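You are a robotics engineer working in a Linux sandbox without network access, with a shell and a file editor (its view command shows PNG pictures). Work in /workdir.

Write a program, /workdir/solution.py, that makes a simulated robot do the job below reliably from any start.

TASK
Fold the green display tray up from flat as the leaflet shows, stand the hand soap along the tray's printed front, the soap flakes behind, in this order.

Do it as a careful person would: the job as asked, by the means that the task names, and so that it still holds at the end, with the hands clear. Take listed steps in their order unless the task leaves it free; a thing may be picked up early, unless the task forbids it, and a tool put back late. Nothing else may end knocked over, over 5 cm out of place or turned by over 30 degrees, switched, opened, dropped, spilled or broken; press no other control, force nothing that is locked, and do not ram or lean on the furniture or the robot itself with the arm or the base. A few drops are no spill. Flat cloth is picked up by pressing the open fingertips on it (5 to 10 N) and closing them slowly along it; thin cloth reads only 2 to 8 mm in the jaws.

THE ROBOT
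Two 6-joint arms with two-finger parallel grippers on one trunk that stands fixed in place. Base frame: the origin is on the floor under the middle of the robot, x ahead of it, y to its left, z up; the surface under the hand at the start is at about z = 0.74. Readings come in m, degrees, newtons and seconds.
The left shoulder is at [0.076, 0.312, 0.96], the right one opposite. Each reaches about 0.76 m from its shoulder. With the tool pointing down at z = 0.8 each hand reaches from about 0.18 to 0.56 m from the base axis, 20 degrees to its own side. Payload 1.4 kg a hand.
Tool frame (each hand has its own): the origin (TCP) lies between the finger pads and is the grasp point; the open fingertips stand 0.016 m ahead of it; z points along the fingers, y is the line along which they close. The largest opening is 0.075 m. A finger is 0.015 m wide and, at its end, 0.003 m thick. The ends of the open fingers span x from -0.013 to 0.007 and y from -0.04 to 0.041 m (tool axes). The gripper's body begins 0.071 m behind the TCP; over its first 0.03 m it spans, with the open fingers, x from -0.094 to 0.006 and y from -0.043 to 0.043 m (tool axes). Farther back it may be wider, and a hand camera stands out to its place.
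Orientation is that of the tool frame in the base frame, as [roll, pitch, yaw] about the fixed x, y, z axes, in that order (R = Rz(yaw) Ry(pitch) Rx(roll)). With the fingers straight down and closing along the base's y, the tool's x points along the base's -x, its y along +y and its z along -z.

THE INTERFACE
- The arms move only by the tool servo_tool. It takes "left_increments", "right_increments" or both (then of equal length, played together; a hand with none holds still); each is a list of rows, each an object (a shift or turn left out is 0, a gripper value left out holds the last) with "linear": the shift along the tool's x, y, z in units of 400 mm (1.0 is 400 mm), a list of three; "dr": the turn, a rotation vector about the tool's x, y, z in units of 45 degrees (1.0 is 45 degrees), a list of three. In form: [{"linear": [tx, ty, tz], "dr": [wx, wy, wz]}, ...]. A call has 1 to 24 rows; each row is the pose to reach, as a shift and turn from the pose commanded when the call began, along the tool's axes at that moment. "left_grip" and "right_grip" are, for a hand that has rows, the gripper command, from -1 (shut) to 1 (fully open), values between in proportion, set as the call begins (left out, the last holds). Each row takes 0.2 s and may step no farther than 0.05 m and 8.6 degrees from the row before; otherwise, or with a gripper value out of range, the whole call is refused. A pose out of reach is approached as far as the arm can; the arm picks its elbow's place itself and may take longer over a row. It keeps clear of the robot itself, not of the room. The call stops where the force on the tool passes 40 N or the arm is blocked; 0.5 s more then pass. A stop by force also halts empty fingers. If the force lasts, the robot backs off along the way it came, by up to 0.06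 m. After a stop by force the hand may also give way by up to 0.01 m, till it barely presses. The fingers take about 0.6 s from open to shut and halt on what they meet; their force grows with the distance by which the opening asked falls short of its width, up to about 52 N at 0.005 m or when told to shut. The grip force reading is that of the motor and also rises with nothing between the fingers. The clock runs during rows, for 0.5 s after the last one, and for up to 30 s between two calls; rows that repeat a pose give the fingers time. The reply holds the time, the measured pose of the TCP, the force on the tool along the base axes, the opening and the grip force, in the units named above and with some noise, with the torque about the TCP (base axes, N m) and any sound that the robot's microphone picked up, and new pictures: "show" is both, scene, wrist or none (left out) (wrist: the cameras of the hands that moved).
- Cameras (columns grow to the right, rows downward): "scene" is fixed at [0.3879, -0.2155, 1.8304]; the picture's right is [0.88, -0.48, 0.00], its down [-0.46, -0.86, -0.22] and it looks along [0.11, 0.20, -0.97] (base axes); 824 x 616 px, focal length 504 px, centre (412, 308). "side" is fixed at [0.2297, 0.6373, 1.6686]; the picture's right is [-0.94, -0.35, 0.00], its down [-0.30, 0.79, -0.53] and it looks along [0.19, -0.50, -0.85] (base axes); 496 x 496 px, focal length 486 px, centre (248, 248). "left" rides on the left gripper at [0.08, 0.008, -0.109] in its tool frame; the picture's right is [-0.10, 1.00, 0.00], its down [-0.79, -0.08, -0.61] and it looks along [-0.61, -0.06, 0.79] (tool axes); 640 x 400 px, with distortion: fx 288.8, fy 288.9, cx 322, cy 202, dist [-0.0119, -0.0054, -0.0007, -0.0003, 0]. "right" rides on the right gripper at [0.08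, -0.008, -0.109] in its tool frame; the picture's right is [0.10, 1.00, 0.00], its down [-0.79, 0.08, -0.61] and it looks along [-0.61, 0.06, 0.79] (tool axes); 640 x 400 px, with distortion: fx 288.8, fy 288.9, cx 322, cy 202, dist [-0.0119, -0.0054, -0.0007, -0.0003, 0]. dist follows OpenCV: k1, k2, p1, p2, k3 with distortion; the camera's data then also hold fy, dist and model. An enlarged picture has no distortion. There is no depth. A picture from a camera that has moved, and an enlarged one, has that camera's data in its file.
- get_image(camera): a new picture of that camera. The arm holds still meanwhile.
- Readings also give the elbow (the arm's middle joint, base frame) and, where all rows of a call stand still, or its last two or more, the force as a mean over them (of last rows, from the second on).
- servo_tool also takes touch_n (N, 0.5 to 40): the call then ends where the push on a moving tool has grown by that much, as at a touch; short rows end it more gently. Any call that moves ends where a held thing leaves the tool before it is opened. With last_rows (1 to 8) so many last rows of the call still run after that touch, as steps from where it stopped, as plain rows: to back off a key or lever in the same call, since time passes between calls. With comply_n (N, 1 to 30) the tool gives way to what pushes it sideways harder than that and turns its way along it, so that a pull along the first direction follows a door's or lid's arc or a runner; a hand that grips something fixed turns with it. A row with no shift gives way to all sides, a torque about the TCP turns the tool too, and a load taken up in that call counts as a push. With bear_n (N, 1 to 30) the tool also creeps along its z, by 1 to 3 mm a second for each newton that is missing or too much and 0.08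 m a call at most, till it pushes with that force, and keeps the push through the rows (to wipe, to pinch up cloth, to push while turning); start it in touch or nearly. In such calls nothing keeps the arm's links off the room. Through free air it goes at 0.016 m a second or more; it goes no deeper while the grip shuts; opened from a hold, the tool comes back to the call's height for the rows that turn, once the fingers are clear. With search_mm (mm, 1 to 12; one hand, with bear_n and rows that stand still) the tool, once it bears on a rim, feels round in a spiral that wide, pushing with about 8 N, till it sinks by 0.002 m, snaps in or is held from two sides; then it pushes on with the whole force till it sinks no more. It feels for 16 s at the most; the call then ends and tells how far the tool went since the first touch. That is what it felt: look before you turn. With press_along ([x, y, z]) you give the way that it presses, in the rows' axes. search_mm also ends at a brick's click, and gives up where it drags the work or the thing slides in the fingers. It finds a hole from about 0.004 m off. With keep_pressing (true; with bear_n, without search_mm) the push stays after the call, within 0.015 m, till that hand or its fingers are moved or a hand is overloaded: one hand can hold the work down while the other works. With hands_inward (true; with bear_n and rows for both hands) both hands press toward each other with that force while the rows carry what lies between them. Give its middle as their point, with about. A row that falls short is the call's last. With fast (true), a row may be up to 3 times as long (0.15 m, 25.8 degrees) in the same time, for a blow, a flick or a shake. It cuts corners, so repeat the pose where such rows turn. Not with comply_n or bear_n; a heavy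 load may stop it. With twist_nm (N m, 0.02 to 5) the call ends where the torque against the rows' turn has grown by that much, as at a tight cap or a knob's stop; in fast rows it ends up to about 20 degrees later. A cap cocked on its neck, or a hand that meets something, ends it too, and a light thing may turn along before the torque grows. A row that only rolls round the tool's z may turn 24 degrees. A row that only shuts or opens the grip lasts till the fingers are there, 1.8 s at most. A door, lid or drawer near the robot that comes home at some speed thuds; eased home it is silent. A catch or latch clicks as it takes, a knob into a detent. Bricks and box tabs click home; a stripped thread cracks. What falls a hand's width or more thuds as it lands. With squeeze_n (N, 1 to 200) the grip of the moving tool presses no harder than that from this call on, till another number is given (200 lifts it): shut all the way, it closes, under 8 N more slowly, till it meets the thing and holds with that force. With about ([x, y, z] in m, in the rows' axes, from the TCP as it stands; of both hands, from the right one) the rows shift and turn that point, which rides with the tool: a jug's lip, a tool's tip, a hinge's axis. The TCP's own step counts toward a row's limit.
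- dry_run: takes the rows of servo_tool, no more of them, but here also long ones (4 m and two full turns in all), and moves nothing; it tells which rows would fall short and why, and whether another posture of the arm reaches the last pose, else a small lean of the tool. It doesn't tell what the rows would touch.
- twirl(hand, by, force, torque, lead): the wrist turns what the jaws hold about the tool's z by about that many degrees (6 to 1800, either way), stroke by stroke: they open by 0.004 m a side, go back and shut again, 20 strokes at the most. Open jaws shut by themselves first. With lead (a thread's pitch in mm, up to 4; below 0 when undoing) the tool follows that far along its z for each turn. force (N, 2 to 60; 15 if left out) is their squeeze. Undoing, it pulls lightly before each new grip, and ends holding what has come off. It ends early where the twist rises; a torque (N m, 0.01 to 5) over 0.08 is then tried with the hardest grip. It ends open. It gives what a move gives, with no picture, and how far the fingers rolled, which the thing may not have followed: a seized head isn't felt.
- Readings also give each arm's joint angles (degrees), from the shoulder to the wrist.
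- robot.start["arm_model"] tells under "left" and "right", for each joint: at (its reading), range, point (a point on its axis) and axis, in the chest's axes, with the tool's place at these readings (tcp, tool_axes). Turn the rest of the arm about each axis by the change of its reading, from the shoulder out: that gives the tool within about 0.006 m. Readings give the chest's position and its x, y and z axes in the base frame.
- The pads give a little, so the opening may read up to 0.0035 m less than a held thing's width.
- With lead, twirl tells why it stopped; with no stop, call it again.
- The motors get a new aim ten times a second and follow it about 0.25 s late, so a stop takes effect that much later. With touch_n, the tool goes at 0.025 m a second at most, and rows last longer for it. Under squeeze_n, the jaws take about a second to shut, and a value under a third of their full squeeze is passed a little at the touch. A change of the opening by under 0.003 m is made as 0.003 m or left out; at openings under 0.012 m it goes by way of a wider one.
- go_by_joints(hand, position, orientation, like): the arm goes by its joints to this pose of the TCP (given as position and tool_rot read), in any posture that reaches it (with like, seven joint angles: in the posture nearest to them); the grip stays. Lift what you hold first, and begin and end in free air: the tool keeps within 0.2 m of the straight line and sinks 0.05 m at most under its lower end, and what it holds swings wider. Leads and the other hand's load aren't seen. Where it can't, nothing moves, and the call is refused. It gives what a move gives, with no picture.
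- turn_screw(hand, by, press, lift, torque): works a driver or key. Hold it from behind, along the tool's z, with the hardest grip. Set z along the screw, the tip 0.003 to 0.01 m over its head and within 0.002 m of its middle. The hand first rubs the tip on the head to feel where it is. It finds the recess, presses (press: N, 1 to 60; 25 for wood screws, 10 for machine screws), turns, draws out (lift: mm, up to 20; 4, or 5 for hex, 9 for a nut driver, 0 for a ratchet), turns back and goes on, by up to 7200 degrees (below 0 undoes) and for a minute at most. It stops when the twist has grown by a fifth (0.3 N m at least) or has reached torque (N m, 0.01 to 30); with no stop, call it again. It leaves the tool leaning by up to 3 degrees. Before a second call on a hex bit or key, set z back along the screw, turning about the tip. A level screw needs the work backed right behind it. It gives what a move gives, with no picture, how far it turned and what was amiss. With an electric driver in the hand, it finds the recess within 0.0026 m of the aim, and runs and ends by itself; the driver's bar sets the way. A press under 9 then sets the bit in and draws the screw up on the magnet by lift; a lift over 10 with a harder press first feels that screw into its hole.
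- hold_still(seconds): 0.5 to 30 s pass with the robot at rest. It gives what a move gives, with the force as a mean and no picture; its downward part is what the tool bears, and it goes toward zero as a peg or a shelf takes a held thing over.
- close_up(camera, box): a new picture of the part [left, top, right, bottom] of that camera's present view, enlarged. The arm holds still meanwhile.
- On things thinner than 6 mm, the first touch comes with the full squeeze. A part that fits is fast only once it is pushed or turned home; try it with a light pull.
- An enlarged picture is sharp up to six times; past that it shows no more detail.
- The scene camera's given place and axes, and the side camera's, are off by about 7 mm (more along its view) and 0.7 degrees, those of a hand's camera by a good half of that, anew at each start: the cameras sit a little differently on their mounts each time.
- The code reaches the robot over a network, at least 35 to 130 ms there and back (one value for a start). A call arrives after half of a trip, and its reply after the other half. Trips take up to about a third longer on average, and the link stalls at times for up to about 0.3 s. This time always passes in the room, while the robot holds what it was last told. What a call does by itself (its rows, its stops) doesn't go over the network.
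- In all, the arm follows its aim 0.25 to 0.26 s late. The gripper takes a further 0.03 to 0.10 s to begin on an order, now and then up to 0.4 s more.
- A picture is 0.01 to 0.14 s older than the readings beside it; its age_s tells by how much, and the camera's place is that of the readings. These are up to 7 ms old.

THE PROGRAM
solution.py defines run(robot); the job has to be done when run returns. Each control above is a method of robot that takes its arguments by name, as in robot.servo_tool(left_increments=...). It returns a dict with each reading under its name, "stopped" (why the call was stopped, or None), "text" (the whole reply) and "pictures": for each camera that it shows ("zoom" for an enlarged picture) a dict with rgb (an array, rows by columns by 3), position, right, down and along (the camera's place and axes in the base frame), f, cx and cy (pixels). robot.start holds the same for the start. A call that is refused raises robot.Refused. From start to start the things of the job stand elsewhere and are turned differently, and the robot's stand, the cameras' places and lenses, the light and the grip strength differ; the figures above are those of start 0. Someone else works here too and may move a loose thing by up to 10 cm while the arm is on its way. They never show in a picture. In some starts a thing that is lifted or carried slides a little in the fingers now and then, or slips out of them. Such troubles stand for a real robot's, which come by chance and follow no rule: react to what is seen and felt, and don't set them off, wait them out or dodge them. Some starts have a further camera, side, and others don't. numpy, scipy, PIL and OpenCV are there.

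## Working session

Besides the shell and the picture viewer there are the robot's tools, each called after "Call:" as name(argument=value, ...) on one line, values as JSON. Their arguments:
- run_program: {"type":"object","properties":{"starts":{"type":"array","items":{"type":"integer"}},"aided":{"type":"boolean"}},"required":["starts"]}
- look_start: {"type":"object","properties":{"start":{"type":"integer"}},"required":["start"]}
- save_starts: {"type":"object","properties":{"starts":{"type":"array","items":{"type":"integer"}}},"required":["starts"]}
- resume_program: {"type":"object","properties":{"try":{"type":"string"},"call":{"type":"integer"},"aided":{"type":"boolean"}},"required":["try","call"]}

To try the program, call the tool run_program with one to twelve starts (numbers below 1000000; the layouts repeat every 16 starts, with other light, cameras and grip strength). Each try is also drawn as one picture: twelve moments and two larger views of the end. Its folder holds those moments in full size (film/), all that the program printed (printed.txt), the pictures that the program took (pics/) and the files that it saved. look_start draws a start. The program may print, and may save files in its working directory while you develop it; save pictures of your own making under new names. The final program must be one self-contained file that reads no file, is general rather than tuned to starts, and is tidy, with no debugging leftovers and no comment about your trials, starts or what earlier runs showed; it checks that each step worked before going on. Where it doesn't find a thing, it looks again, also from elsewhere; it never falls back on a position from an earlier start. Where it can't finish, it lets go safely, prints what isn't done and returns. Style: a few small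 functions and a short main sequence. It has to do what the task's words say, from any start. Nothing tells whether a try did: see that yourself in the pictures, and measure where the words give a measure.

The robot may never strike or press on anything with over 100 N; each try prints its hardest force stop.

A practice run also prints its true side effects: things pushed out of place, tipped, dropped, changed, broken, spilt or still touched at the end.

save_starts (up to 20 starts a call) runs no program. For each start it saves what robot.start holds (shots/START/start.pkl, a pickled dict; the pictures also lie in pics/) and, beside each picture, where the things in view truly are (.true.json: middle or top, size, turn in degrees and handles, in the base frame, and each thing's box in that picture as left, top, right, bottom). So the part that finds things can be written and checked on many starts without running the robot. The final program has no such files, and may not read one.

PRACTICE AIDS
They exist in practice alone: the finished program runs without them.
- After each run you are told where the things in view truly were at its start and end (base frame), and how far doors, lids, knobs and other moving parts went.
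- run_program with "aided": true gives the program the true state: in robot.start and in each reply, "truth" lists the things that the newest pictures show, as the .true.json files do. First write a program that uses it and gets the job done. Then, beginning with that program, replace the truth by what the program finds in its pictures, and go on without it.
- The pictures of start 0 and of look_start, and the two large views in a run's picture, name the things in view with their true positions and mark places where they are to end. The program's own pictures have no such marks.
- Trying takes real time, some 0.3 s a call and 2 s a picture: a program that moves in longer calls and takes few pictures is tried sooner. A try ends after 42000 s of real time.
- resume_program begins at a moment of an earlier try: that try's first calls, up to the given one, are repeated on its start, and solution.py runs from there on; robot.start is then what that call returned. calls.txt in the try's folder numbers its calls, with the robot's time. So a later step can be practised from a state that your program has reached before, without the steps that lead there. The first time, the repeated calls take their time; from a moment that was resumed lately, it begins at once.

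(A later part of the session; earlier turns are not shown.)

Call:
run_program(starts=[82,86,88,91], aided=true)

```text
start 82: the program ran to its end; ended at 555 s after 214 calls; force stops 0; side effects: none; picture: runs/100_start82/film.png
truly, at the start (base frame, m): green display tray middle [0.398, -0.09, 0.741], turned -134.0 degrees; hand soap box middle [0.374, 0.274, 0.78], turned -84.0 degrees; hand soap box middle [0.575, 0.324, 0.78], turned 49.0 degrees; hand soap box middle [0.267, 0.352, 0.78], turned -133.0 degrees; soap flakes box middle [0.313, -0.49, 0.802], turned 79.0 degrees; soap flakes box middle [0.432, -0.392, 0.802], turned -40.0 degrees; green display tray right back ear middle [0.369, -0.245, 0.741], turned to 0.0 degrees (shut 90.0, open 0.0); green display tray right inner wall middle [0.263, -0.229, 0.741], turned to 0.0 degrees (shut 90.0, open 0.0); green display tray right wall top middle [0.283, -0.208, 0.741], turned to 0.0 degrees (shut 90.0, open 0.0); green display tray right outer wall middle [0.304, -0.187, 0.741], turned to 0.0 degrees (shut 90.0, open 0.0); green display tray left front ear middle [0.428, 0.065, 0.741], turned to 0.0 degrees (shut 90.0, open 0.0)
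truly, at the end (base frame, m): green display tray middle [0.398, -0.09, 0.741], turned -134.0 degrees; hand soap box middle [0.374, 0.274, 0.78], turned -84.0 degrees; hand soap box middle [0.575, 0.324, 0.78], turned 49.0 degrees; hand soap box middle [0.267, 0.352, 0.78], turned -133.0 degrees; soap flakes box middle [0.409, -0.586, 0.802], turned -149.0 degrees; soap flakes box middle [0.432, -0.392, 0.802], turned -40.0 degrees
truly, parts that move: green display tray right back ear turns from 90 (shut) to 0 (open) degrees: 0 at the start, 0 to 0 on the way, 0 at the end; green display tray right inner wall turns from 90 (shut) to 0 (open) degrees: 0 at the start, 0 to 0 on the way, 0 at the end; green display tray right wall top turns from 90 (shut) to 0 (open) degrees: 0 at the start, 0 to 0 on the way, 0 at the end; green display tray right outer wall turns from 90 (shut) to 0 (open) degrees: 0 at the start, 0 to 0 on the way, 0 at the end; green display tray left front ear turns from 90 (shut) to 0 (open) degrees: 0 at the start, 0 to 0 on the way, 0 at the end; green display tray left inner wall turns from 90 (shut) to 0 (open) degrees: 0 at the start, 0 to 0 on the way, 0 at the end; green display tray left wall top turns from 90 (shut) to 0 (open) degrees: 0 at the start, 0 to 0 on the way, 0 at the end; green display tray left outer wall turns from 90 (shut) to 0 (open) degrees: 0 at the start, 0 to 0 on the way, 0 at the end
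The tray is folded and filled.

start 86: the program ran to its end; ended at 820 s after 306 calls; force stops 0; side effects: none; picture: runs/100_start86/film.png
truly, at the start (base frame, m): green display tray middle [0.416, 0.005, 0.741], turned 102.0 degrees; hand soap box middle [0.399, 0.408, 0.78], turned -163.0 degrees; hand soap box middle [0.348, 0.308, 0.78], turned -81.0 degrees; hand soap box middle [0.601, 0.106, 0.78], turned 93.0 degrees; soap flakes box middle [0.311, -0.308, 0.802], turned -142.0 degrees; soap flakes box middle [0.439, -0.339, 0.802], turned 2.0 degrees; green display tray right inner wall middle [0.377, 0.195, 0.741], turned to 0.0 degrees (shut 90.0, open 0.0); green display tray right wall top middle [0.383, 0.167, 0.741], turned to 0.0 degrees (shut 90.0, open 0.0); green display tray left back ear middle [0.358, -0.142, 0.741], turned to 0.0 degrees (shut 90.0, open 0.0); green display tray right outer wall middle [0.389, 0.137, 0.741], turned to 0.0 degrees (shut 90.0, open 0.0); green display tray back wall middle [0.33, -0.013, 0.741], turned to 0.0 degrees (shut 90.0, open 0.0); green display tray right front ear middle [0.475, 0.152, 0.741], turned to 0.0 degrees (shut 90.0, open 0.0); green display tray right back ear middle [0.305, 0.117, 0.741], turned to 0.0 degrees (shut 90.0, open 0.0); green display tray left outer wall middle [0.444, -0.127, 0.741], turned to 0.0 degrees (shut 90.0, open 0.0); green display tray left wall top middle [0.45, -0.156, 0.741], turned to 0.0 degrees (shut 90.0, open 0.0); green display tray left inner wall middle [0.455, -0.185, 0.741], turned to 0.0 degrees (shut 90.0, open 0.0)
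truly, at the end (base frame, m): green display tray middle [0.416, 0.005, 0.741], turned 102.0 degrees; hand soap box middle [0.399, 0.408, 0.78], turned -163.0 degrees; hand soap box middle [0.423, 0.576, 0.78], turned -33.0 degrees; hand soap box middle [0.601, 0.106, 0.78], turned 93.0 degrees; soap flakes box middle [0.453, -0.518, 0.802], turned -138.0 degrees; soap flakes box middle [0.439, -0.339, 0.802], turned 2.0 degrees
truly, parts that move: green display tray right inner wall turns from 90 (shut) to 0 (open) degrees: 0 at the start, 0 to 0 on the way, 0 at the end; green display tray right wall top turns from 90 (shut) to 0 (open) degrees: 0 at the start, 0 to 0 on the way, 0 at the end; green display tray left back ear turns from 90 (shut) to 0 (open) degrees: 0 at the start, 0 to 0 on the way, 0 at the end; green display tray right outer wall turns from 90 (shut) to 0 (open) degrees: 0 at the start, 0 to 0 on the way, 0 at the end; green display tray back wall turns from 90 (shut) to 0 (open) degrees: 0 at the start, 0 to 0 on the way, 0 at the end; green display tray right front ear turns from 90 (shut) to 0 (open) degrees: 0 at the start, 0 to 0 on the way, 0 at the end; green display tray right back ear turns from 90 (shut) to 0 (open) degrees: 0 at the start, 0 to 0 on the way, 0 at the end; green display tray left outer wall turns from 90 (shut) to 0 (open) degrees: 0 at the start, 0 to 0 on the way, 0 at the end
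The tray is folded and filled.

start 88: the program ran to its end; ended at 938 s after 351 calls; force stops 0; side effects: none; picture: runs/100_start88/film.png
truly, at the start (base frame, m): green display tray middle [0.489, -0.07, 0.741], turned 89.0 degrees; hand soap box middle [0.328, 0.37, 0.78], turned -32.0 degrees; hand soap box middle [0.494, 0.279, 0.78], turned -84.0 degrees; hand soap box middle [0.339, 0.166, 0.78], turned -36.0 degrees; soap flakes box middle [0.318, -0.257, 0.802], turned 5.0 degrees; soap flakes box middle [0.495, -0.41, 0.802], turned -109.0 degrees; green display tray left back ear middle [0.4, -0.2, 0.741], turned to 0.0 degrees (shut 90.0, open 0.0); green display tray back wall middle [0.401, -0.068, 0.741], turned to 0.0 degrees (shut 90.0, open 0.0); green display tray right back ear middle [0.405, 0.064, 0.741], turned to 0.0 degrees (shut 90.0, open 0.0); green display tray left outer wall middle [0.486, -0.204, 0.741], turned to 0.0 degrees (shut 90.0, open 0.0); green display tray left wall top middle [0.486, -0.234, 0.741], turned to 0.0 degrees (shut 90.0, open 0.0); green display tray left inner wall middle [0.485, -0.264, 0.741], turned to 0.0 degrees (shut 90.0, open 0.0); green display tray right inner wall middle [0.493, 0.125, 0.741], turned to 0.0 degrees (shut 90.0, open 0.0); green display tray right wall top middle [0.492, 0.095, 0.741], turned to 0.0 degrees (shut 90.0, open 0.0); green display tray right outer wall middle [0.492, 0.065, 0.741], turned to 0.0 degrees (shut 90.0, open 0.0); green display tray left front ear middle [0.573, -0.203, 0.741], turned to 0.0 degrees (shut 90.0, open 0.0)
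truly, at the end (base frame, m): green display tray middle [0.489, -0.07, 0.741], turned 89.0 degrees; hand soap box middle [0.367, 0.44, 0.78], turned -30.0 degrees; hand soap box middle [0.494, 0.279, 0.78], turned -84.0 degrees; hand soap box middle [0.371, 0.258, 0.78], turned 62.0 degrees; soap flakes box middle [0.319, -0.406, 0.802], turned 49.0 degrees; soap flakes box middle [0.495, -0.41, 0.802], turned -109.0 degrees
truly, parts that move: green display tray left back ear turns from 90 (shut) to 0 (open) degrees: 0 at the start, 0 to 0 on the way, 0 at the end; green display tray back wall turns from 90 (shut) to 0 (open) degrees: 0 at the start, 0 to 0 on the way, 0 at the end; green display tray right back ear turns from 90 (shut) to 0 (open) degrees: 0 at the start, 0 to 0 on the way, 0 at the end; green display tray left outer wall turns from 90 (shut) to 0 (open) degrees: 0 at the start, 0 to 0 on the way, 0 at the end; green display tray left wall top turns from 90 (shut) to 0 (open) degrees: 0 at the start, 0 to 0 on the way, 0 at the end; green display tray left inner wall turns from 90 (shut) to 0 (open) degrees: 0 at the start, 0 to 0 on the way, 0 at the end; green display tray right inner wall turns from 90 (shut) to 0 (open) degrees: 0 at the start, 0 to 0 on the way, 0 at the end; green display tray right wall top turns from 90 (shut) to 0 (open) degrees: 0 at the start, 0 to 0 on the way, 0 at the end
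The tray is folded and filled.

start 91: the program ran to its end; ended at 994 s after 382 calls; force stops 0; side effects: none; picture: runs/100_start91/film.png
truly, at the start (base frame, m): green display tray middle [0.447, -0.097, 0.741], turned 72.0 degrees; hand soap box middle [0.422, 0.413, 0.78], turned -158.0 degrees; hand soap box middle [0.537, 0.287, 0.78], turned 42.0 degrees; hand soap box middle [0.636, 0.243, 0.78], turned 170.0 degrees; soap flakes box middle [0.344, -0.389, 0.802], turned -139.0 degrees; soap flakes box middle [0.486, -0.369, 0.802], turned 128.0 degrees; green display tray left back ear middle [0.324, -0.196, 0.741], turned to 0.0 degrees (shut 90.0, open 0.0); green display tray left outer wall middle [0.406, -0.225, 0.741], turned to 0.0 degrees (shut 90.0, open 0.0); green display tray left wall top middle [0.397, -0.254, 0.741], turned to 0.0 degrees (shut 90.0, open 0.0); green display tray left inner wall middle [0.388, -0.282, 0.741], turned to 0.0 degrees (shut 90.0, open 0.0); green display tray back wall middle [0.363, -0.07, 0.741], turned to 0.0 degrees (shut 90.0, open 0.0); green display tray left front ear middle [0.489, -0.249, 0.741], turned to 0.0 degrees (shut 90.0, open 0.0); green display tray front wall middle [0.531, -0.123, 0.741], turned to 0.0 degrees (shut 90.0, open 0.0); green display tray right back ear middle [0.404, 0.056, 0.741], turned to 0.0 degrees (shut 90.0, open 0.0); green display tray right outer wall middle [0.488, 0.032, 0.741], turned to 0.0 degrees (shut 90.0, open 0.0); green display tray right wall top middle [0.497, 0.061, 0.741], turned to 0.0 degrees (shut 90.0, open 0.0)
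truly, at the end (base frame, m): green display tray middle [0.447, -0.097, 0.741], turned 72.0 degrees; hand soap box middle [0.36, 0.272, 0.78], turned -25.0 degrees; hand soap box middle [0.505, 0.363, 0.78], turned 78.0 degrees; hand soap box middle [0.636, 0.243, 0.78], turned 170.0 degrees; soap flakes box middle [0.339, -0.465, 0.802], turned 79.0 degrees; soap flakes box middle [0.486, -0.369, 0.802], turned 128.0 degrees
truly, parts that move: green display tray left back ear turns from 90 (shut) to 0 (open) degrees: 0 at the start, 0 to 0 on the way, 0 at the end; green display tray left outer wall turns from 90 (shut) to 0 (open) degrees: 0 at the start, 0 to 0 on the way, 0 at the end; green display tray left wall top turns from 90 (shut) to 0 (open) degrees: 0 at the start, 0 to 0 on the way, 0 at the end; green display tray left inner wall turns from 90 (shut) to 0 (open) degrees: 0 at the start, 0 to 0 on the way, 0 at the end; green display tray back wall turns from 90 (shut) to 0 (open) degrees: 0 at the start, 0 to 0 on the way, 0 at the end; green display tray left front ear turns from 90 (shut) to 0 (open) degrees: 0 at the start, 0 to 0 on the way, 0 at the end; green display tray front wall turns from 90 (shut) to 0 (open) degrees: 0 at the start, 0 to 0 on the way, 0 at the end; green display tray right back ear turns from 90 (shut) to 0 (open) degrees: 0 at the start, 0 to 0 on the way, 0 at the end
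The tray is folded and filled.
```

```bash
cd /workdir && ls && du -sh runs && ls runs | tail -40 && wc -l src/*.py && cat mk.sh
```

```text
dev
keep
mk.sh
pics
runs
shots
solution.py
src
start0
v
1.8G	runs
096_start48
096_start50
096_start51
096_start55
096_start57
096_start59
096_start60
096_start61
096_start62
096_start63
097_start52
097_start54
097_start62
097_start64
097_start65
097_start66
097_start68
097_start69
097_start70
097_start72
097_start74
097_start78
098_start54
099_start82
099_start86
099_start88
099_start91
100_start82
100_start86
100_start88
100_start91
  100 src/a_geom.py
   74 src/b_blank.py
  203 src/c_vision.py
  243 src/d_arm.py
  119 src/e_tray.py
  348 src/f_look.py
  289 src/g_boxes.py
  369 src/h_fold.py
   93 src/i_main.py
 1838 total
#!/bin/bash
cd /workdir; cat src/*.py dev/dbg.py > solution.py; for l in "$@"; do if [ -f "$l" ]; then cat "$l"; else echo "$l"; fi >> solution.py; done; python3 -c "exec(open('solution.py').read())"
```

```bash
cd /workdir && cat dev/dbg.py && cat dev/lg.sh
```

```text
np.set_printoptions(precision=4, suppress=True, linewidth=200)
import pickle,os,time
HANDS=('left','right'); SIDE={'left':1,'right':-1}
import builtins
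LOG=[True]
def print(*a,**k):
    if RECORD:
        with open('log.txt','a') as f: builtins.print(*a,file=f)
    if not RECORD or str(a[0]).startswith(('Not done','The tray is')): builtins.print(*a,**k)
def note(*a): print(*a)
def ints(v): return ','.join('%d'%round(x) for x in v)
def tr(r):
    t=r['truth']; return t['things'] if isinstance(t,dict) else t
def true_place(t):
    x=[x for x in t if x['name']=='green display tray'][0]
    return [*x['centre'][:2],(x['yaw']+180)%180-90]
def true_boxes(t):
    return [Box(k,pose(rot(Z,x['yaw']),x['centre'])) for x in t if x['name'].endswith('box') for k in ['soap' if 'hand' in x['name'] else 'flakes']]
def box_error(b,B):
    t=min([c for c in B if c.kind==b.kind] or [b],key=lambda c:apart(c.T,b.T)[0])
    return np.r_[(b.T-t.T)[:3,3]*1000,wrap(yaw_of(b.T)-yaw_of(t.T),180)].round(1)
def record(n,name,k,r):
    if not RECORD: return
    if isinstance(r,dict):
        r=dict(r); P=r['pictures']={c:dict(p) for c,p in r.get('pictures',{}).items()}
        for c,p in P.items(): cv2.imwrite('c%03d.png'%n,np.asarray(p.pop('rgb'),np.uint8)[...,::-1])
    with open('replies.pkl','ab') as f: pickle.dump((n,name,k,r),f)
RECORD=True
class Counted:
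    def __init__(s,robot,n=0): s.__dict__.update(r=robot,n=n,start=robot.start,Refused=robot.Refused,truth={},last=None)
    def __getattr__(s,name):
        f=getattr(s.r,name)
        def call(**k):
            s.n+=1
            try: r=f(**k)
            except s.Refused as e: record(s.n,name,k,str(e)); raise
            record(s.n,name,k,r)
            if r.get('truth'):
                s.last=tr(r)
                for x in s.last:
                    if not x['name'].endswith('box'): s.truth[x['name']]=x
            return r
        return call
def flapname(n,front):
    w=n.split()[3:]; s={'front':front,'back':-front}; e={'left':-front,'right':front}
    if w[0] in s: return ('wall',s[w[0]])
    if w[-1]=='ear': return ('ear',s[w[1]],e[w[0]])
    return ({'outer':'outer','wall':'top','inner':'inner'}[w[1]],e[w[0]])
def short(f): return f[0][0].upper()+''.join('+' if k>0 else '-' for k in f[1:])
def true_tray(world):
    t=world.robot.truth; x=t.get('green display tray')
    if not x: return None
    y=x['yaw']+90; ref=world.tray.place[2]; T=Tray([*x['centre'][:2],ref+wrap(y-ref,180)]); T.front=-1 if abs(wrap(y-ref))<90 else 1
    for x in t.values():
        if 'now' in x: T.angles[FLAPS.index(flapname(x['name'],T.front))]=x['now']
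    return T
def state(world):
    t,T=world.tray,true_tray(world); s='%.3f,%.3f,%.0f'%tuple(t.place)
    if T: s+=' err %.0f,%.0f,%.1f'%tuple((t.place-T.place)*(1000,1000,1))
    for f in FLAPS:
        if abs(t[f])>=3 or T and abs(T[f])>=3: s+=' %s%.0f'%(short(f),t[f])+('/%.0f'%T[f] if T else '')
    return s
def save(world,tag):
    if not RECORD: return
    st=dict(n=world.robot.n,world={k:v for k,v in world.__dict__.items() if k!='robot'})
    robots=[a.__dict__.pop('robot') for a in world.arms.values()]; rep=[a.__dict__.pop('reply',None) for a in world.arms.values()]
    pickle.dump(st,open(tag+'.pkl','wb'))
    for a,r,q in zip(world.arms.values(),robots,rep): a.robot,a.reply=r,q
class Un(pickle.Unpickler):
    def find_class(s,m,n): return globals()[n] if n in('Arm','Tray','Box') else super().find_class(m,n)
def restore(robot,path):
    st=Un(open('/workdir/runs/'+path+'.pkl','rb')).load(); w=World.__new__(World); w.__dict__.update(st['world']); w.robot=Counted(robot,st['n'])
    for a in w.arms.values(): a.robot=w.robot; a.__dict__.setdefault('tints',[])
    w.__dict__.setdefault('scene_tints',[])
    w.tray.__dict__.setdefault('clicks',{e:2 for e in SIGNS if w.tray['outer',e]>80})
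    return w
import sys,types
_m=sys.modules['solmod']=types.ModuleType('solmod')
for _c in (Arm,Tray,Box): _c.__module__='solmod'; setattr(_m,_c.__name__,_c)
_survey,_peek,_fit,_run,_explore,_steer=survey,peek,fit,run,explore,steer
T0=time.time()
def survey(world):
    save(world,'pre%d'%world.robot.n); n=world.robot.n
    _survey(world); B=true_boxes(world.robot.last or [])
    print('[%d] %ds'%(n,time.time()-T0),state(world),*[b.kind[0]+str(box_error(b,B)) for b in world.boxes if B and b.holder])
def explore(world):
    _explore(world); print('edge %.3f'%world.edge,*[b.kind[0]+str(b.T[:2,3].round(2)) for b in world.boxes]); world.robot.n
SHARE=0
def fit(*a):
    global SHARE
    SHARE=_fit(*a); return SHARE
def peek(world,arms,*things):
    arm=arms[0]
    n=world.robot.n+1; p0=world.tray.place.copy(); b0=[t.shift.copy() for t in things if t.kind!='tray']
    try: return _peek(world,arms,*things)
    finally:
        d=(apply(arm.T,TIP*Z)-apply(arm.chain(arm.reading+arm.usual_offset)[0],TIP*Z))*1000
        print('  pk',n,arm.name[0],'%.2f'%SHARE,'tip',ints(d),*(['T',ints((world.tray.place-p0)*(1000,1000,1))] if world.tray in things else []),*[t.kind[0]+' '+ints((t.shift-b)*np.repeat([1000,1],3)) for t,b in zip([t for t in things if t.kind!='tray'],b0)])
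RESUME=None; UNTIL=None
def pick(robot,names):
    if isinstance(names,str): return names
    def miss(name):
        w=restore(robot,name); return sum(np.abs(a.chain(a.reading)[0][:3,3]-robot.start[a.name+'_position']).sum() for a in w.arms.values())
    name=min(names,key=miss); print('resumed',name,'%.4f'%miss(name)); return name
def run(robot):
    if RESUME: return work(restore(robot,pick(robot,RESUME)))
    RECORD and pickle.dump(robot.start,open('start.pkl','wb')); _run(Counted(robot))
MAXT=[8]; MAXN=1400
_attempt,_next_step=attempt,next_step
class Enough(Exception): pass
def attempt(world,step,*a):
    if MAXT[0]<=0 and step not in (let_go,survey) or world.robot.__dict__.get('n',0)>MAXN: raise Enough
    if UNTIL and step not in (let_go,survey,explore) and eval(UNTIL): raise Enough
    ok=_attempt(world,step,*a)
    if not ok and step is not let_go: MAXT[0]-=1
    return ok
_run2=run
def run(robot):
    try: _run2(robot)
    except Enough: print('Not done: cut off by the development cap')
#!/bin/bash
# lg.sh RUN : anomalies only
awk '/^\[/{n=$1} /^==/{s=$0} /Trouble|SHORT|tracked|there|lock|calibr/ || (/^STOP/ && !/left the tool/) || (/^  pk/ && $4<0.8) {print n, substr($0,1,130)} /^==/{c[$0]++} END{for(k in c) if(c[k]>1) printf "%s x%d; ", substr(k,4),c[k]; print ""}' /workdir/runs/$1/log.txt
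```

```bash
cd /workdir && rm -rf runs/096* runs/098* runs/099* runs/*/pics; du -sh runs; for r in 100_start82 100_start86 100_start88 100_start91; do echo "--- $r"; cut -c1-170 runs/$r/log.txt | grep -v '^  pk' | tail -40; done
```

```text
1.2G	runs
--- 100_start82
[47] 119s 0.395,-0.089,-44 err -3,1,0.3
TRUE h374,274,40 h575,324,40 h267,352,40 s313,-490,62 s432,-392,62
SEEN s373,277,40/94 s572,328,40/49 s263,352,40/48 f429,-391,62/140 f313,-492,62/81
  aside flakes [ 0.3129 -0.4923] [ 0.51 -0.3 ]
  grip -90 45 0 0.0552
laid flakes 1 True
  box flakes [ 0.4997 -0.2722] 0.22 False
  box flakes [ 0.5123 -0.2763] 0.44 False
  lying [0.41 0.37 0.89]
  box flakes [ 0.5171 -0.2932] 0.89 True
  band 3.92
  band 3.43
[69] 212s 0.396,-0.090,-44 err -2,-0,0.2
TRUE h374,274,40 h575,324,40 h267,352,40 s517,-293,47 s432,-392,62
SEEN s373,277,40/94 s572,328,40/49 s263,352,40/48 f429,-391,62/140 f517,-293,47/92
  aside flakes [ 0.5171 -0.2932] [ 0.29  -0.505]
  grip 90 0 0 0.0551
spin True
  box flakes [ 0.2795 -0.49  ] 0.27 False
  box flakes [ 0.2828 -0.4989] 0.42 False
  lying [0.38 0.38 0.92]
  box flakes [ 0.2905 -0.5063] 0.92 True
  band 1.13
  band 1.55
[115] 303s 0.395,-0.090,-44 err -3,0,0.3
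TRUE h374,274,40 h575,324,40 h267,352,40 s297,-504,47 s432,-392,62
SEEN s373,277,40/94 s572,328,40/49 s263,352,40/48 f429,-391,62/140 f291,-506,47/-21
  aside flakes [ 0.2905 -0.5063] [ 0.325 -0.535]
  grip 90 0 0 0.0552
[164] 349s 0.395,-0.090,-44 err -3,0,0.2
TRUE h374,274,40 h575,324,40 h267,352,40 s331,-537,47 s432,-392,62
SEEN s373,277,40/94 s572,328,40/49 s263,352,40/48 f429,-391,62/140 f325,-535,47/-146
  aside flakes [ 0.325 -0.535] [ 0.405 -0.585]
  grip -90 45 0 0.0552
  box flakes [ 0.4065 -0.5867] 0.79 False
  box flakes [ 0.4087 -0.5854] 0.85 False
[184] 434s 0.396,-0.090,-44 err -2,0,0.3
TRUE h374,274,40 h575,324,40 h267,352,40 s409,-586,62 s432,-392,62
SEEN s373,277,40/94 s572,328,40/49 s263,352,40/48 f429,-391,62/140 f409,-585,62/31
The tray is folded and filled.
--- 100_start86
  lying [0.55 0.15 0.88]
  box flakes [ 0.4523 -0.4813] 0.88 True
  band -4.04
  band -2.11
[109] 298s 0.418,0.004,11 err 2,-1,-0.5
TRUE h399,408,40 h510,342,31 h601,106,40 s451,-476,47 s439,-339,62
SEEN s603,104,40/91 s401,407,40/15 f442,-340,62/2 s512,344,31/-114 f452,-481,47/-144
  aside soap [0.5118 0.3436] [0.375 0.56 ]
  grip 90 0 0 0.0521
spin True
  box soap [0.3765 0.56  ] 0.46 False
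  box soap [0.3761 0.5602] 0.48 False
  lying [0.44 0.61 0.84]
  box soap [0.3775 0.5655] 0.84 True
  band 2.69
  band 2.1
[160] 404s 0.419,0.005,12 err 3,-0,-0.5
TRUE h399,408,40 h378,562,31 h601,106,40 s451,-476,47 s439,-339,62
SEEN s603,104,40/91 s401,407,40/15 f442,-340,62/2 f452,-481,47/-144 s378,565,31/59
  aside flakes [ 0.4523 -0.4813] [ 0.455 -0.515]
  grip -90 45 0 0.0548
  there soap [0.3775 0.5655] 21.935547 30
  box flakes [ 0.454  -0.5205] 0.90 False
  box flakes [ 0.4552 -0.519 ] 0.93 False
[209] 484s 0.419,0.005,12 err 3,-0,-0.5
TRUE h399,408,40 h378,562,31 h601,106,40 s453,-518,62 s439,-339,62
SEEN s603,104,40/91 s401,407,40/15 f442,-340,62/2 s378,565,31/59 f455,-519,62/44
  aside soap [0.3775 0.5655] [0.375 0.56 ]
  grip 90 0 0 0.0518
[253] 527s 0.419,0.005,12 err 3,-0,-0.4
TRUE h399,408,40 h376,559,31 h601,106,40 s453,-518,62 s439,-339,62
SEEN s603,104,40/91 s401,407,40/15 f442,-340,62/2 s375,560,31/144 f455,-519,62/44
  aside soap [0.375 0.56 ] [0.42 0.57]
  grip -90 45 0 0.0518
  box soap [0.4249 0.5757] 0.86 False
  box soap [0.4246 0.5759] 0.80 False
[275] 607s 0.418,0.005,11 err 2,0,-0.5
TRUE h399,408,40 h423,576,40 h601,106,40 s453,-518,62 s439,-339,62
SEEN s603,104,40/91 s401,407,40/15 f442,-340,62/2 f455,-519,62/44 s425,576,40/145
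The tray is folded and filled.
--- 100_start88
  box flakes [ 0.365  -0.3936] 0.85 True
  band 1.93
  band 1.69
[156] 374s 0.495,-0.047,2 err 6,23,2.5
TRUE h367,440,40 h494,279,40 h384,259,31 s344,-407,47 s495,-410,62
SEEN s481,305,40/97 f517,-387,62/74 s347,460,40/152 s374,278,31/-125 f365,-394,47/73
  aside soap [0.3736 0.2777] [0.35  0.275]
  grip 90 0 0 0.0518
spin True
  box soap [0.3636 0.2816] 0.39 False
  box soap [0.3662 0.2808] 0.40 False
  lying [0.55 0.53 0.87]
  box soap [0.3602 0.2773] 0.87 True
  band 1.17
  band 2.22
[205] 471s 0.495,-0.046,2 err 6,24,2.7
TRUE h367,440,40 h494,279,40 h371,258,31 s344,-407,47 s495,-410,62
SEEN s481,305,40/97 f517,-387,62/74 s347,460,40/152 f365,-394,47/73 s360,277,31/14
  aside flakes [ 0.365  -0.3936] [ 0.35  -0.395]
  grip -90 45 0 0.0553
  box flakes [ 0.3543 -0.3761] 0.34 False
  box flakes [ 0.3436 -0.3902] 0.84 False
[250] 550s 0.495,-0.047,2 err 6,23,2.6
TRUE h367,440,40 h494,279,40 h371,258,31 s319,-406,62 s495,-410,62
SEEN s481,305,40/97 f517,-387,62/74 s347,460,40/152 s360,277,31/14 f344,-390,62/52
  aside soap [0.3602 0.2773] [0.35  0.275]
  grip 90 0 0 0.0518
[294] 590s 0.495,-0.046,2 err 6,24,2.8
TRUE h367,440,40 h494,279,40 h369,257,31 s319,-406,62 s495,-410,62
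SEEN s481,305,40/97 f517,-387,62/74 s347,460,40/152 s350,275,31/-109 f344,-390,62/52
  aside soap [0.35  0.275] [0.35  0.275]
  grip -90 45 0 0.0518
  box soap [0.3607 0.2767] 0.64 False
  box soap [0.3608 0.2769] 0.64 False
  lying [0.86 0.44 0.34]
  box soap [0.3601 0.2755] 0.86 True
[317] 688s 0.496,-0.046,2 err 7,24,2.8
TRUE h367,440,40 h494,279,40 h371,258,40 s319,-406,62 s495,-410,62
SEEN s481,305,40/97 f517,-387,62/74 s347,460,40/152 f344,-390,62/52 s360,275,40/64
The tray is folded and filled.
--- 100_start91
  aside soap [0.4051 0.26  ] [0.36  0.275]
  grip 90 0 0 0.062
spin True
  box soap [0.3626 0.2846] 0.38 False
  box soap [0.3606 0.2842] 0.38 False
  lying [0.49 0.83 0.56]
  box soap [0.3574 0.279 ] 0.83 True
  band 3.98
  band 5.04
[200] 468s 0.447,-0.092,-17 err 0,5,0.6
TRUE h359,273,26 h505,358,31 h636,243,40 s354,-431,47 s486,-369,62
SEEN s636,248,40/167 f489,-364,62/129 s502,367,31/96 f355,-432,47/96 s357,279,26/15
  aside soap [0.502  0.3671] [0.505 0.37 ]
  grip -90 45 0 0.0521
  box soap [0.5038 0.3671] 0.83 False
  box soap [0.5041 0.3672] 0.82 False
[246] 535s 0.447,-0.092,-17 err -0,5,0.6
TRUE h359,273,26 h505,363,40 h636,243,40 s354,-431,47 s486,-369,62
SEEN s636,248,40/167 f489,-364,62/129 f355,-432,47/96 s357,279,26/15 s504,367,40/78
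  aside flakes [ 0.3554 -0.4318] [ 0.34 -0.46]
  grip -90 45 0 0.0551
  box flakes [ 0.3425 -0.4603] 0.89 False
  box flakes [ 0.3426 -0.4609] 0.90 False
[288] 621s 0.447,-0.093,-18 err 0,4,0.4
TRUE h359,273,26 h505,363,40 h636,243,40 s339,-465,62 s486,-369,62
SEEN s636,248,40/167 f489,-364,62/129 s357,279,26/15 s504,367,40/78 f343,-461,62/79
  aside soap [0.3574 0.279 ] [0.36  0.275]
  grip 90 0 0 0.062
  there soap [0.36  0.275] 47.953125 64
[330] 663s 0.447,-0.092,-17 err 0,5,0.6
TRUE h359,272,26 h505,363,40 h636,243,40 s339,-465,62 s486,-369,62
SEEN s636,248,40/167 f489,-364,62/129 s360,275,26/100 s504,367,40/78 f343,-461,62/79
  aside soap [0.36  0.275] [0.36  0.275]
  grip -90 45 0 0.062
  box soap [0.3583 0.2764] 0.95 False
  box soap [0.3583 0.2765] 0.95 False
[353] 735s 0.448,-0.091,-17 err 1,6,0.7
TRUE h360,272,40 h505,363,40 h636,243,40 s339,-465,62 s486,-369,62
SEEN s636,248,40/167 f489,-364,62/129 s504,367,40/78 f343,-461,62/79 s358,276,40/154
The tray is folded and filled.
```

```bash
cd /workdir && cat src/a_geom.py src/b_blank.py src/c_vision.py
```

```text
"""Fold the display tray from its flat blank and stand the soap and the soap flakes in it."""
import contextlib
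import copy
import itertools

import cv2
import numpy as np
from scipy.spatial.transform import Rotation

X, Y, Z = np.eye(3)
TABLE = 0.74
SIGNS = (1, -1)


class Trouble(Exception):
    """A step that cannot be carried out."""


# ---------------------------------------------------------------- geometry

def sind(deg):
    return np.sin(np.radians(deg))


def cosd(deg):
    return np.cos(np.radians(deg))


def wrap(deg, period=360):
    return (deg + period / 2) % period - period / 2


def unit(v):
    return np.asarray(v, float) / np.linalg.norm(v)


def rot(axis, deg):
    return cv2.Rodrigues(np.asarray(axis, float) * np.radians(deg))[0]


def rotvec(R):
    return Rotation.from_matrix(R).as_rotvec()


def pose(R=np.eye(3), p=(0, 0, 0)):
    T = np.eye(4)
    T[:3, :3], T[:3, 3] = R, p
    return T


def on_table(x, y, yaw):
    return pose(rot(Z, yaw), (x, y, TABLE))


def yaw_of(T):
    return np.degrees(np.arctan2(T[1, 0], T[0, 0]))


def inv(T):
    return pose(T[:3, :3].T, -T[:3, :3].T @ T[:3, 3])


def apply(T, points):
    return np.asarray(points, float) @ T[:3, :3].T + T[:3, 3]


def raised(T, dz):
    return pose(T[:3, :3], T[:3, 3] + dz * Z)


def nudged(T, x):
    """A pose shifted by x[:3] and turned in place by x[3:] degrees."""
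    return pose(rot(x[3:], 1) @ T[:3, :3], T[:3, 3] + x[:3])


def blend(A, B, s):
    turn = cv2.Rodrigues(rotvec(A[:3, :3].T @ B[:3, :3]) * s)[0]
    return pose(A[:3, :3] @ turn, A[:3, 3] + (B[:3, 3] - A[:3, 3]) * s)


def apart(A, B):
    """Distance in metres and in degrees between two poses."""
    return np.array([np.linalg.norm(A[:3, 3] - B[:3, 3]),
                     np.degrees(np.linalg.norm(rotvec(A[:3, :3].T @ B[:3, :3])))])


def cuboid(*spans):
    return np.array(list(itertools.product(*spans)), float)


def gaps(points, thing):
    """How far these points lie outside the box round a thing."""
    corners, points = apply(inv(thing.T), thing.corners()), apply(inv(thing.T), points)
    return np.linalg.norm(points - np.clip(points, corners.min(0), corners.max(0)), axis=-1)


def clearance(parts, things):
    """The least gap between some convex parts and some things."""
    points = np.vstack([(part[:, None] + part).reshape(-1, 3) / 2 for part in parts])
    return min(gaps(points, thing).min() for thing in things)


# ---------------------------------------------------------------- the blank
# Tray frame: origin on the table under the floor's middle, x across the tray, y along it.
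# A flap is named by its kind and by the signs of the sides that it lies on.

CARD = 0.003
HALF_WIDTH, HALF_LENGTH, WALL = 0.0615, 0.1084, 0.052
EAR_HINGE, TOP_HINGE, INNER_HINGE, FLAP_END = 0.105, 0.1613, 0.1681, 0.2184


def rectangle(x0, x1, y0, y1):
    return np.array([(x0, y0), (x1, y0), (x1, y1), (x0, y1)], float)


def blank_panels():
    """Each panel's parent, hinge point, hinge axis and outline, as they lie flat."""
    panels = {'floor': (None, None, None, rectangle(-HALF_WIDTH, HALF_WIDTH, -HALF_LENGTH, HALF_LENGTH))}
    ear = np.array([(112, 105), (109.7, 136), (96.3, 161.5), (67, 161.5), (64, 158), (64, 105)]) / 1000
    inner = np.array([(-0.0587, INNER_HINGE), (0.0587, INNER_HINGE), (0.0558, FLAP_END), (-0.0558, FLAP_END)])
    for s in SIGNS:
        panels['wall', s] = ('floor', s * HALF_WIDTH * X, -s * Y,
                             rectangle(HALF_WIDTH, HALF_WIDTH + WALL, -0.1054, 0.1054) * (s, 1))
    for e in SIGNS:
        for s in SIGNS:
            panels['ear', s, e] = (('wall', s), e * EAR_HINGE * Y, e * X, ear * (s, e))
        panels['outer', e] = ('floor', e * HALF_LENGTH * Y, e * X,
                              rectangle(-0.0628, 0.0628, HALF_LENGTH, TOP_HINGE) * (1, e))
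        panels['top', e] = (('outer', e), e * TOP_HINGE * Y, e * X,
                            rectangle(-0.0587, 0.0587, TOP_HINGE, INNER_HINGE) * (1, e))
        panels['inner', e] = (('top', e), e * INNER_HINGE * Y, e * X, inner * (1, e))
    return panels


PANELS = blank_panels()
FLAPS = list(PANELS)[1:]
SLOTS = [rectangle(0.0195, 0.045, 0.0992, 0.1037) * (s, e) for s in SIGNS for e in SIGNS]


def panel_poses(angles):
    """Where each panel's middle plane stands in the tray frame, given the angles of the flaps."""
    poses = {'floor': pose(p=CARD / 2 * Z)}
    for name, angle in zip(FLAPS, angles):
        parent, point, axis, _ = PANELS[name]
        R = rot(axis, angle)
        poses[name] = poses[parent] @ pose(R, point - R @ point)
    return np.array(list(poses.values()))


def inside(outline, points):
    """Which of the plane points lie in a convex outline."""
    along = np.roll(outline, -1, 0) - outline
    d = points[:, None] - outline
    cross = along[:, 0] * d[..., 1] - along[:, 1] * d[..., 0]
    return (cross >= 0).all(1) | (cross <= 0).all(1)


def rim(outline, outward=1):
    """Rows of x, y and the outward direction, every 4 mm along an outline."""
    rows = []
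    for a, b in zip(outline, np.roll(outline, -1, 0)):
        n = max(1, round(np.linalg.norm(b - a) / 0.004))
        out = unit([b[1] - a[1], a[0] - b[0]])
        out *= outward * np.sign(out @ (a - outline.mean(0)))
        rows += [np.r_[a + (b - a) * (k + 0.5) / n, out] for k in range(n)]
    return rows


OUTLINES = [panel[3] for panel in PANELS.values()]
CORNERS = np.array([np.pad(np.pad(outline, ((0, 6 - len(outline)), (0, 0)), 'edge'), ((0, 0), (0, 1)))
                    for outline in OUTLINES])
RIMS = [(k, row) for k, outline in enumerate(OUTLINES) for row in rim(outline)]
RIMS += [(0, row) for slot in SLOTS for row in rim(slot, -1)]
RIM_PANEL, RIM = map(np.array, zip(*RIMS))


# ---------------------------------------------------------------- pictures

def camera_pose(data):
    U, _, Vt = np.linalg.svd(np.c_[data['right'], data['down'], data['along']])
    return pose(U @ Vt, data['position'])


def table_colour(pixels, tints):
    """The colour of the grey table among these pixels; `tints` gathers what their camera has shown it as."""
    pixels = pixels[pixels.max(1) > 60]
    tint = pixels / pixels.mean(1, keepdims=True)
    greyish = (np.abs(tint[:, 0] - tint[:, 2]) < 0.38) & (np.abs(tint[:, 1] - 1) < 0.1)
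    if greyish.sum() > 100:
        tints.append(np.median(tint[greyish], 0))
    usual = np.median(tints or [np.ones(3)], 0)
    grey = pixels[np.abs(tint - usual).max(1) < 0.05]
    return np.median(grey, 0) if len(grey) > 100 else 128 * usual


class Picture:
    """A picture with its lens, its camera's pose and masks of the colours that matter."""

    def __init__(self, data, tints):
        given = camera_pose(data)
        self.stand, self.nudge = lambda: given, np.zeros(6)
        self.f = np.array([data['f'], data.get('fy', data['f'])])
        self.centre = np.array([data['cx'], data['cy']]) - 0.5
        self.dist = np.array(data.get('dist', np.zeros(5)), float)
        rgb = np.asarray(data['rgb'], np.float32)
        few = rgb[::4, ::4].reshape(-1, 3)
        r, g, b = cv2.split(cv2.GaussianBlur(rgb / np.float32(table_colour(few, tints)), (0, 0), 0.7))
        self.light = (r + g + b) / 3
        green = (2 * g - r - b) / (r + g + b + 0.25)
        warm = (r - b) / (r + g + b + 0.25) + 0.025 * (self.light - 1)
        rough = cv2.morphologyEx(self.light, cv2.MORPH_GRADIENT, np.ones((3, 3))) > 0.1 * self.light
        self.levels = {'tray': 2 * g - r - b, 'soap': warm - 2 * np.maximum(green - 0.02, 0),
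                       'flakes': -warm - np.maximum(green - 0.02, 0)}
        self.masks = {'tray': g - np.maximum(r, b) > 0.11 * (g + 0.06),
                      'soap': (warm > 0.025) & (green < 0.04) & (self.light > 0.3),
                      'flakes': (warm < np.where(self.light > 0.55, -0.028, -0.09)) & (green < 0.06),
                      'table': (np.hypot(warm, green) < 0.04) & (self.light > 0.5) & ~rough}
        self.blocked, self.dazzled = np.zeros(g.shape, np.float32), (few.min(1) > 240).mean() > 0.1
        self.glare = rgb.max(2) > 250

    @property
    def T(self):
        return nudged(self.stand(), self.nudge)

    def project(self, points):
        """Pixels of points given in the camera's frame."""
        xy = points[..., :2] / np.maximum(points[..., 2:], 0.005)
        x, y = np.clip(xy[..., 0], -2, 2), np.clip(xy[..., 1], -2, 2)
        r2 = np.minimum(x * x + y * y, 2.5)
        k1, k2, p1, p2, k3 = self.dist
        tangential = np.stack([2 * p1 * x * y + p2 * (r2 + 2 * x * x), p1 * (r2 + 2 * y * y) + 2 * p2 * x * y], -1)
        return (xy * (1 + r2 * (k1 + r2 * (k2 + r2 * k3)))[..., None] + tangential) * self.f + self.centre

    def pixels(self, points):
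        """Pixels of points given in the base frame."""
        return self.project(apply(inv(self.T), points))

    def rays(self, pixels):
        """Directions in the camera's frame that the pixels look along."""
        rays = np.c_[(pixels - self.centre) / self.f, np.ones(len(pixels))]
        for _ in range(3):
            rays[:, :2] -= (self.project(rays) - pixels) / self.f
        return rays

    def without(self, parts):
        """A copy in which whatever lies behind these convex parts counts as hidden."""
        picture = copy.copy(self)
        picture.blocked = self.blocked.copy()
        for part in parts:
            part = apply(inv(self.T), part)
            if (part[:, 2] > 0.01).sum() > 2:
                hull = cv2.convexHull(self.project(part[part[:, 2] > 0.01]).astype(np.int32))
                cv2.fillConvexPoly(picture.blocked, hull, 1)
        return picture

    def washed_out(self, kind):
        """Where the picture is too bright to tell whether a pale box is there."""
        return self.glare & ~self.masks[kind] & (kind in SIZES)

    def shows(self, kind, points):
        """How much of a colour shows at these points: 0 to 1, or NaN where that cannot be seen."""
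        pixels = self.pixels(points)
        shown = sample(self.masks[kind], pixels)
        return np.where(sample(self.blocked + self.washed_out(kind), pixels, 1.0) > 0.01, np.nan, shown)


def sample(image, pixels, border=0.0):
    grid = pixels.astype(np.float32).reshape(len(pixels), -1, 2)
    values = cv2.remap(image.astype(np.float32), grid[..., 0], grid[..., 1], cv2.INTER_LINEAR, borderValue=border)
    return values.reshape(pixels.shape[:-1])


def find_steps(picture, kind, pixels, normals, reach):
    """How far along each normal a colour ends (NaN where it doesn't), and which of the pixels are in view."""
    offsets = np.arange(-reach - 3, reach + 3.1, 0.5)
    lines = pixels[:, None] + normals[:, None] * offsets[:, None]
    level, mask = sample(picture.levels[kind], lines), sample(picture.masks[kind], lines)
    hidden = sample(picture.blocked, lines, 1.0) > 0.01
    drop = level[:, 3:-9] + level[:, 4:-8] - level[:, 8:-4] - level[:, 9:-3]
    valid = (mask[:, :-12] > 0.9) & (np.minimum(mask[:, 10:-2], mask[:, 12:]) < 0.1)
    valid &= ~(hidden[:, :-12] | hidden[:, 6:-6] | hidden[:, 12:])
    washed = sample(picture.washed_out(kind), pixels - 3 * normals) > 0.5
    in_view, offsets = ~hidden[:, np.abs(offsets + 1) < 4].any(1) & (valid.any(1) | ~washed), offsets[6:-6]
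    score = np.where(valid, drop, 0) * (1 - 0.5 * np.abs(offsets) / reach)
    near = np.clip(score.argmax(1), 2, len(offsets) - 3)[:, None] + np.arange(-2, 3)
    weight = np.maximum(np.take_along_axis(drop, near, 1), 1e-6) ** 2
    found = (weight * offsets[near]).sum(1) / weight.sum(1)
    return np.where((score.max(1) > 0) & in_view, found, np.nan), in_view


def match(picture, thing, reach):
    """A function that gives by how many pixels a thing's outline misses the edges found near it now."""
    points, normals = thing.outline(picture)
    if not len(normals):
        return lambda: np.zeros(0), 0
    pixels = picture.pixels(points())
    found, in_view = find_steps(picture, thing.kind, pixels, normals, reach)
    seen = pixels + normals * found[:, None]
    return lambda: ((picture.pixels(points()) - seen) * normals).sum(1)[np.isfinite(found)], in_view.sum()


class Unknowns:
    """Arrays that a fit may change in place, each with the spread by which it may be off (0 where it is known)."""

    def __init__(self, *pairs):
        self.slots = [(array, k, spread) for array, spreads in pairs
                      for k, spread in enumerate(np.broadcast_to(spreads, len(array))) if spread]
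        self.start = [array[k] for array, k, _ in self.slots]
        self.x = np.zeros(len(self.slots))

    def set(self, x):
        """Put each one x spreads from where it started."""
        for (array, k, spread), start, value in zip(self.slots, self.start, x):
            array[k] = start + spread * value


def fit(sightings, unknowns, reaches):
    """Fit the outlines of (picture, thing) pairs to the edges seen; tells what share of them then matches."""
    x = unknowns.x

    def errors(x):
        unknowns.set(x)
        return np.concatenate([error() for error, _ in matches])

    for reach in reaches:
        matches = [match(picture, thing, reach) for picture, thing in sightings]
        for _ in range(3):
            r = errors(x)
            J = np.stack([errors(x + d) - r for d in np.eye(len(x)) * 1e-3], 1) * 1e3
            scale = max(0.8, reach / 3)
            w = 1 / (1 + (r / scale) ** 2) ** 2 / (1.5 + scale / 4) ** 2
            x -= np.linalg.solve(J.T @ (J * w[:, None]) + np.eye(len(x)), J.T @ (w * r) + x)
        unknowns.set(x)
    return (np.abs(errors(x)) < reaches[-1] / 2).sum() / max(sum(expected for _, expected in matches), 30)


def search(thing, pictures, unknowns):
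    """Change the unknowns, in ever finer steps, so that a thing's faces cover its colour best."""
    votes = [(2 * picture.masks[thing.kind] - 1.0) * (1 - picture.blocked) * ~picture.washed_out(thing.kind)
             for picture in pictures]
    votes = [cv2.resize(vote, None, fx=0.25, fy=0.25, interpolation=cv2.INTER_AREA) for vote in votes]

    def cover(x):
        unknowns.set(x)
        faces, total = thing.faces(), -2 * x @ x
        for picture, vote in zip(pictures, votes):
            canvas = np.zeros(vote.shape, np.uint8)
            for face in picture.pixels(faces):
                cv2.fillConvexPoly(canvas, (face * 4 - 6).astype(np.int32), 1, shift=4)
            total += vote[canvas > 0].sum()
        return total

    x = unknowns.x
    best = cover(x)
    for step in (1, 0.5, 0.25, 0.12, 0.06):
        while True:
            before = best
            for d in np.r_[np.eye(len(x)), -np.eye(len(x))] * step:
                score = cover(x + d)
                if score > best:
                    best, x[:] = score, x + d
            if best == before:
                break
    return cover(x)


def chain_outline(picture, corners, path, count):
    """Points and pixel normals along edges (pairs of indices into corners()) that run clockwise in the picture."""
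    first, second = np.repeat(path, count, 0).T
    share = np.tile((np.arange(count) + 0.5) / count, len(path))[:, None]
    along = picture.pixels(corners()[second]) - picture.pixels(corners()[first])
    normals = along[:, ::-1] * (1, -1) / (np.linalg.norm(along, axis=1, keepdims=True) + 1e-9)

    def points():
        at = corners()
        return at[first] * (1 - share) + at[second] * share
    return points, normals
```

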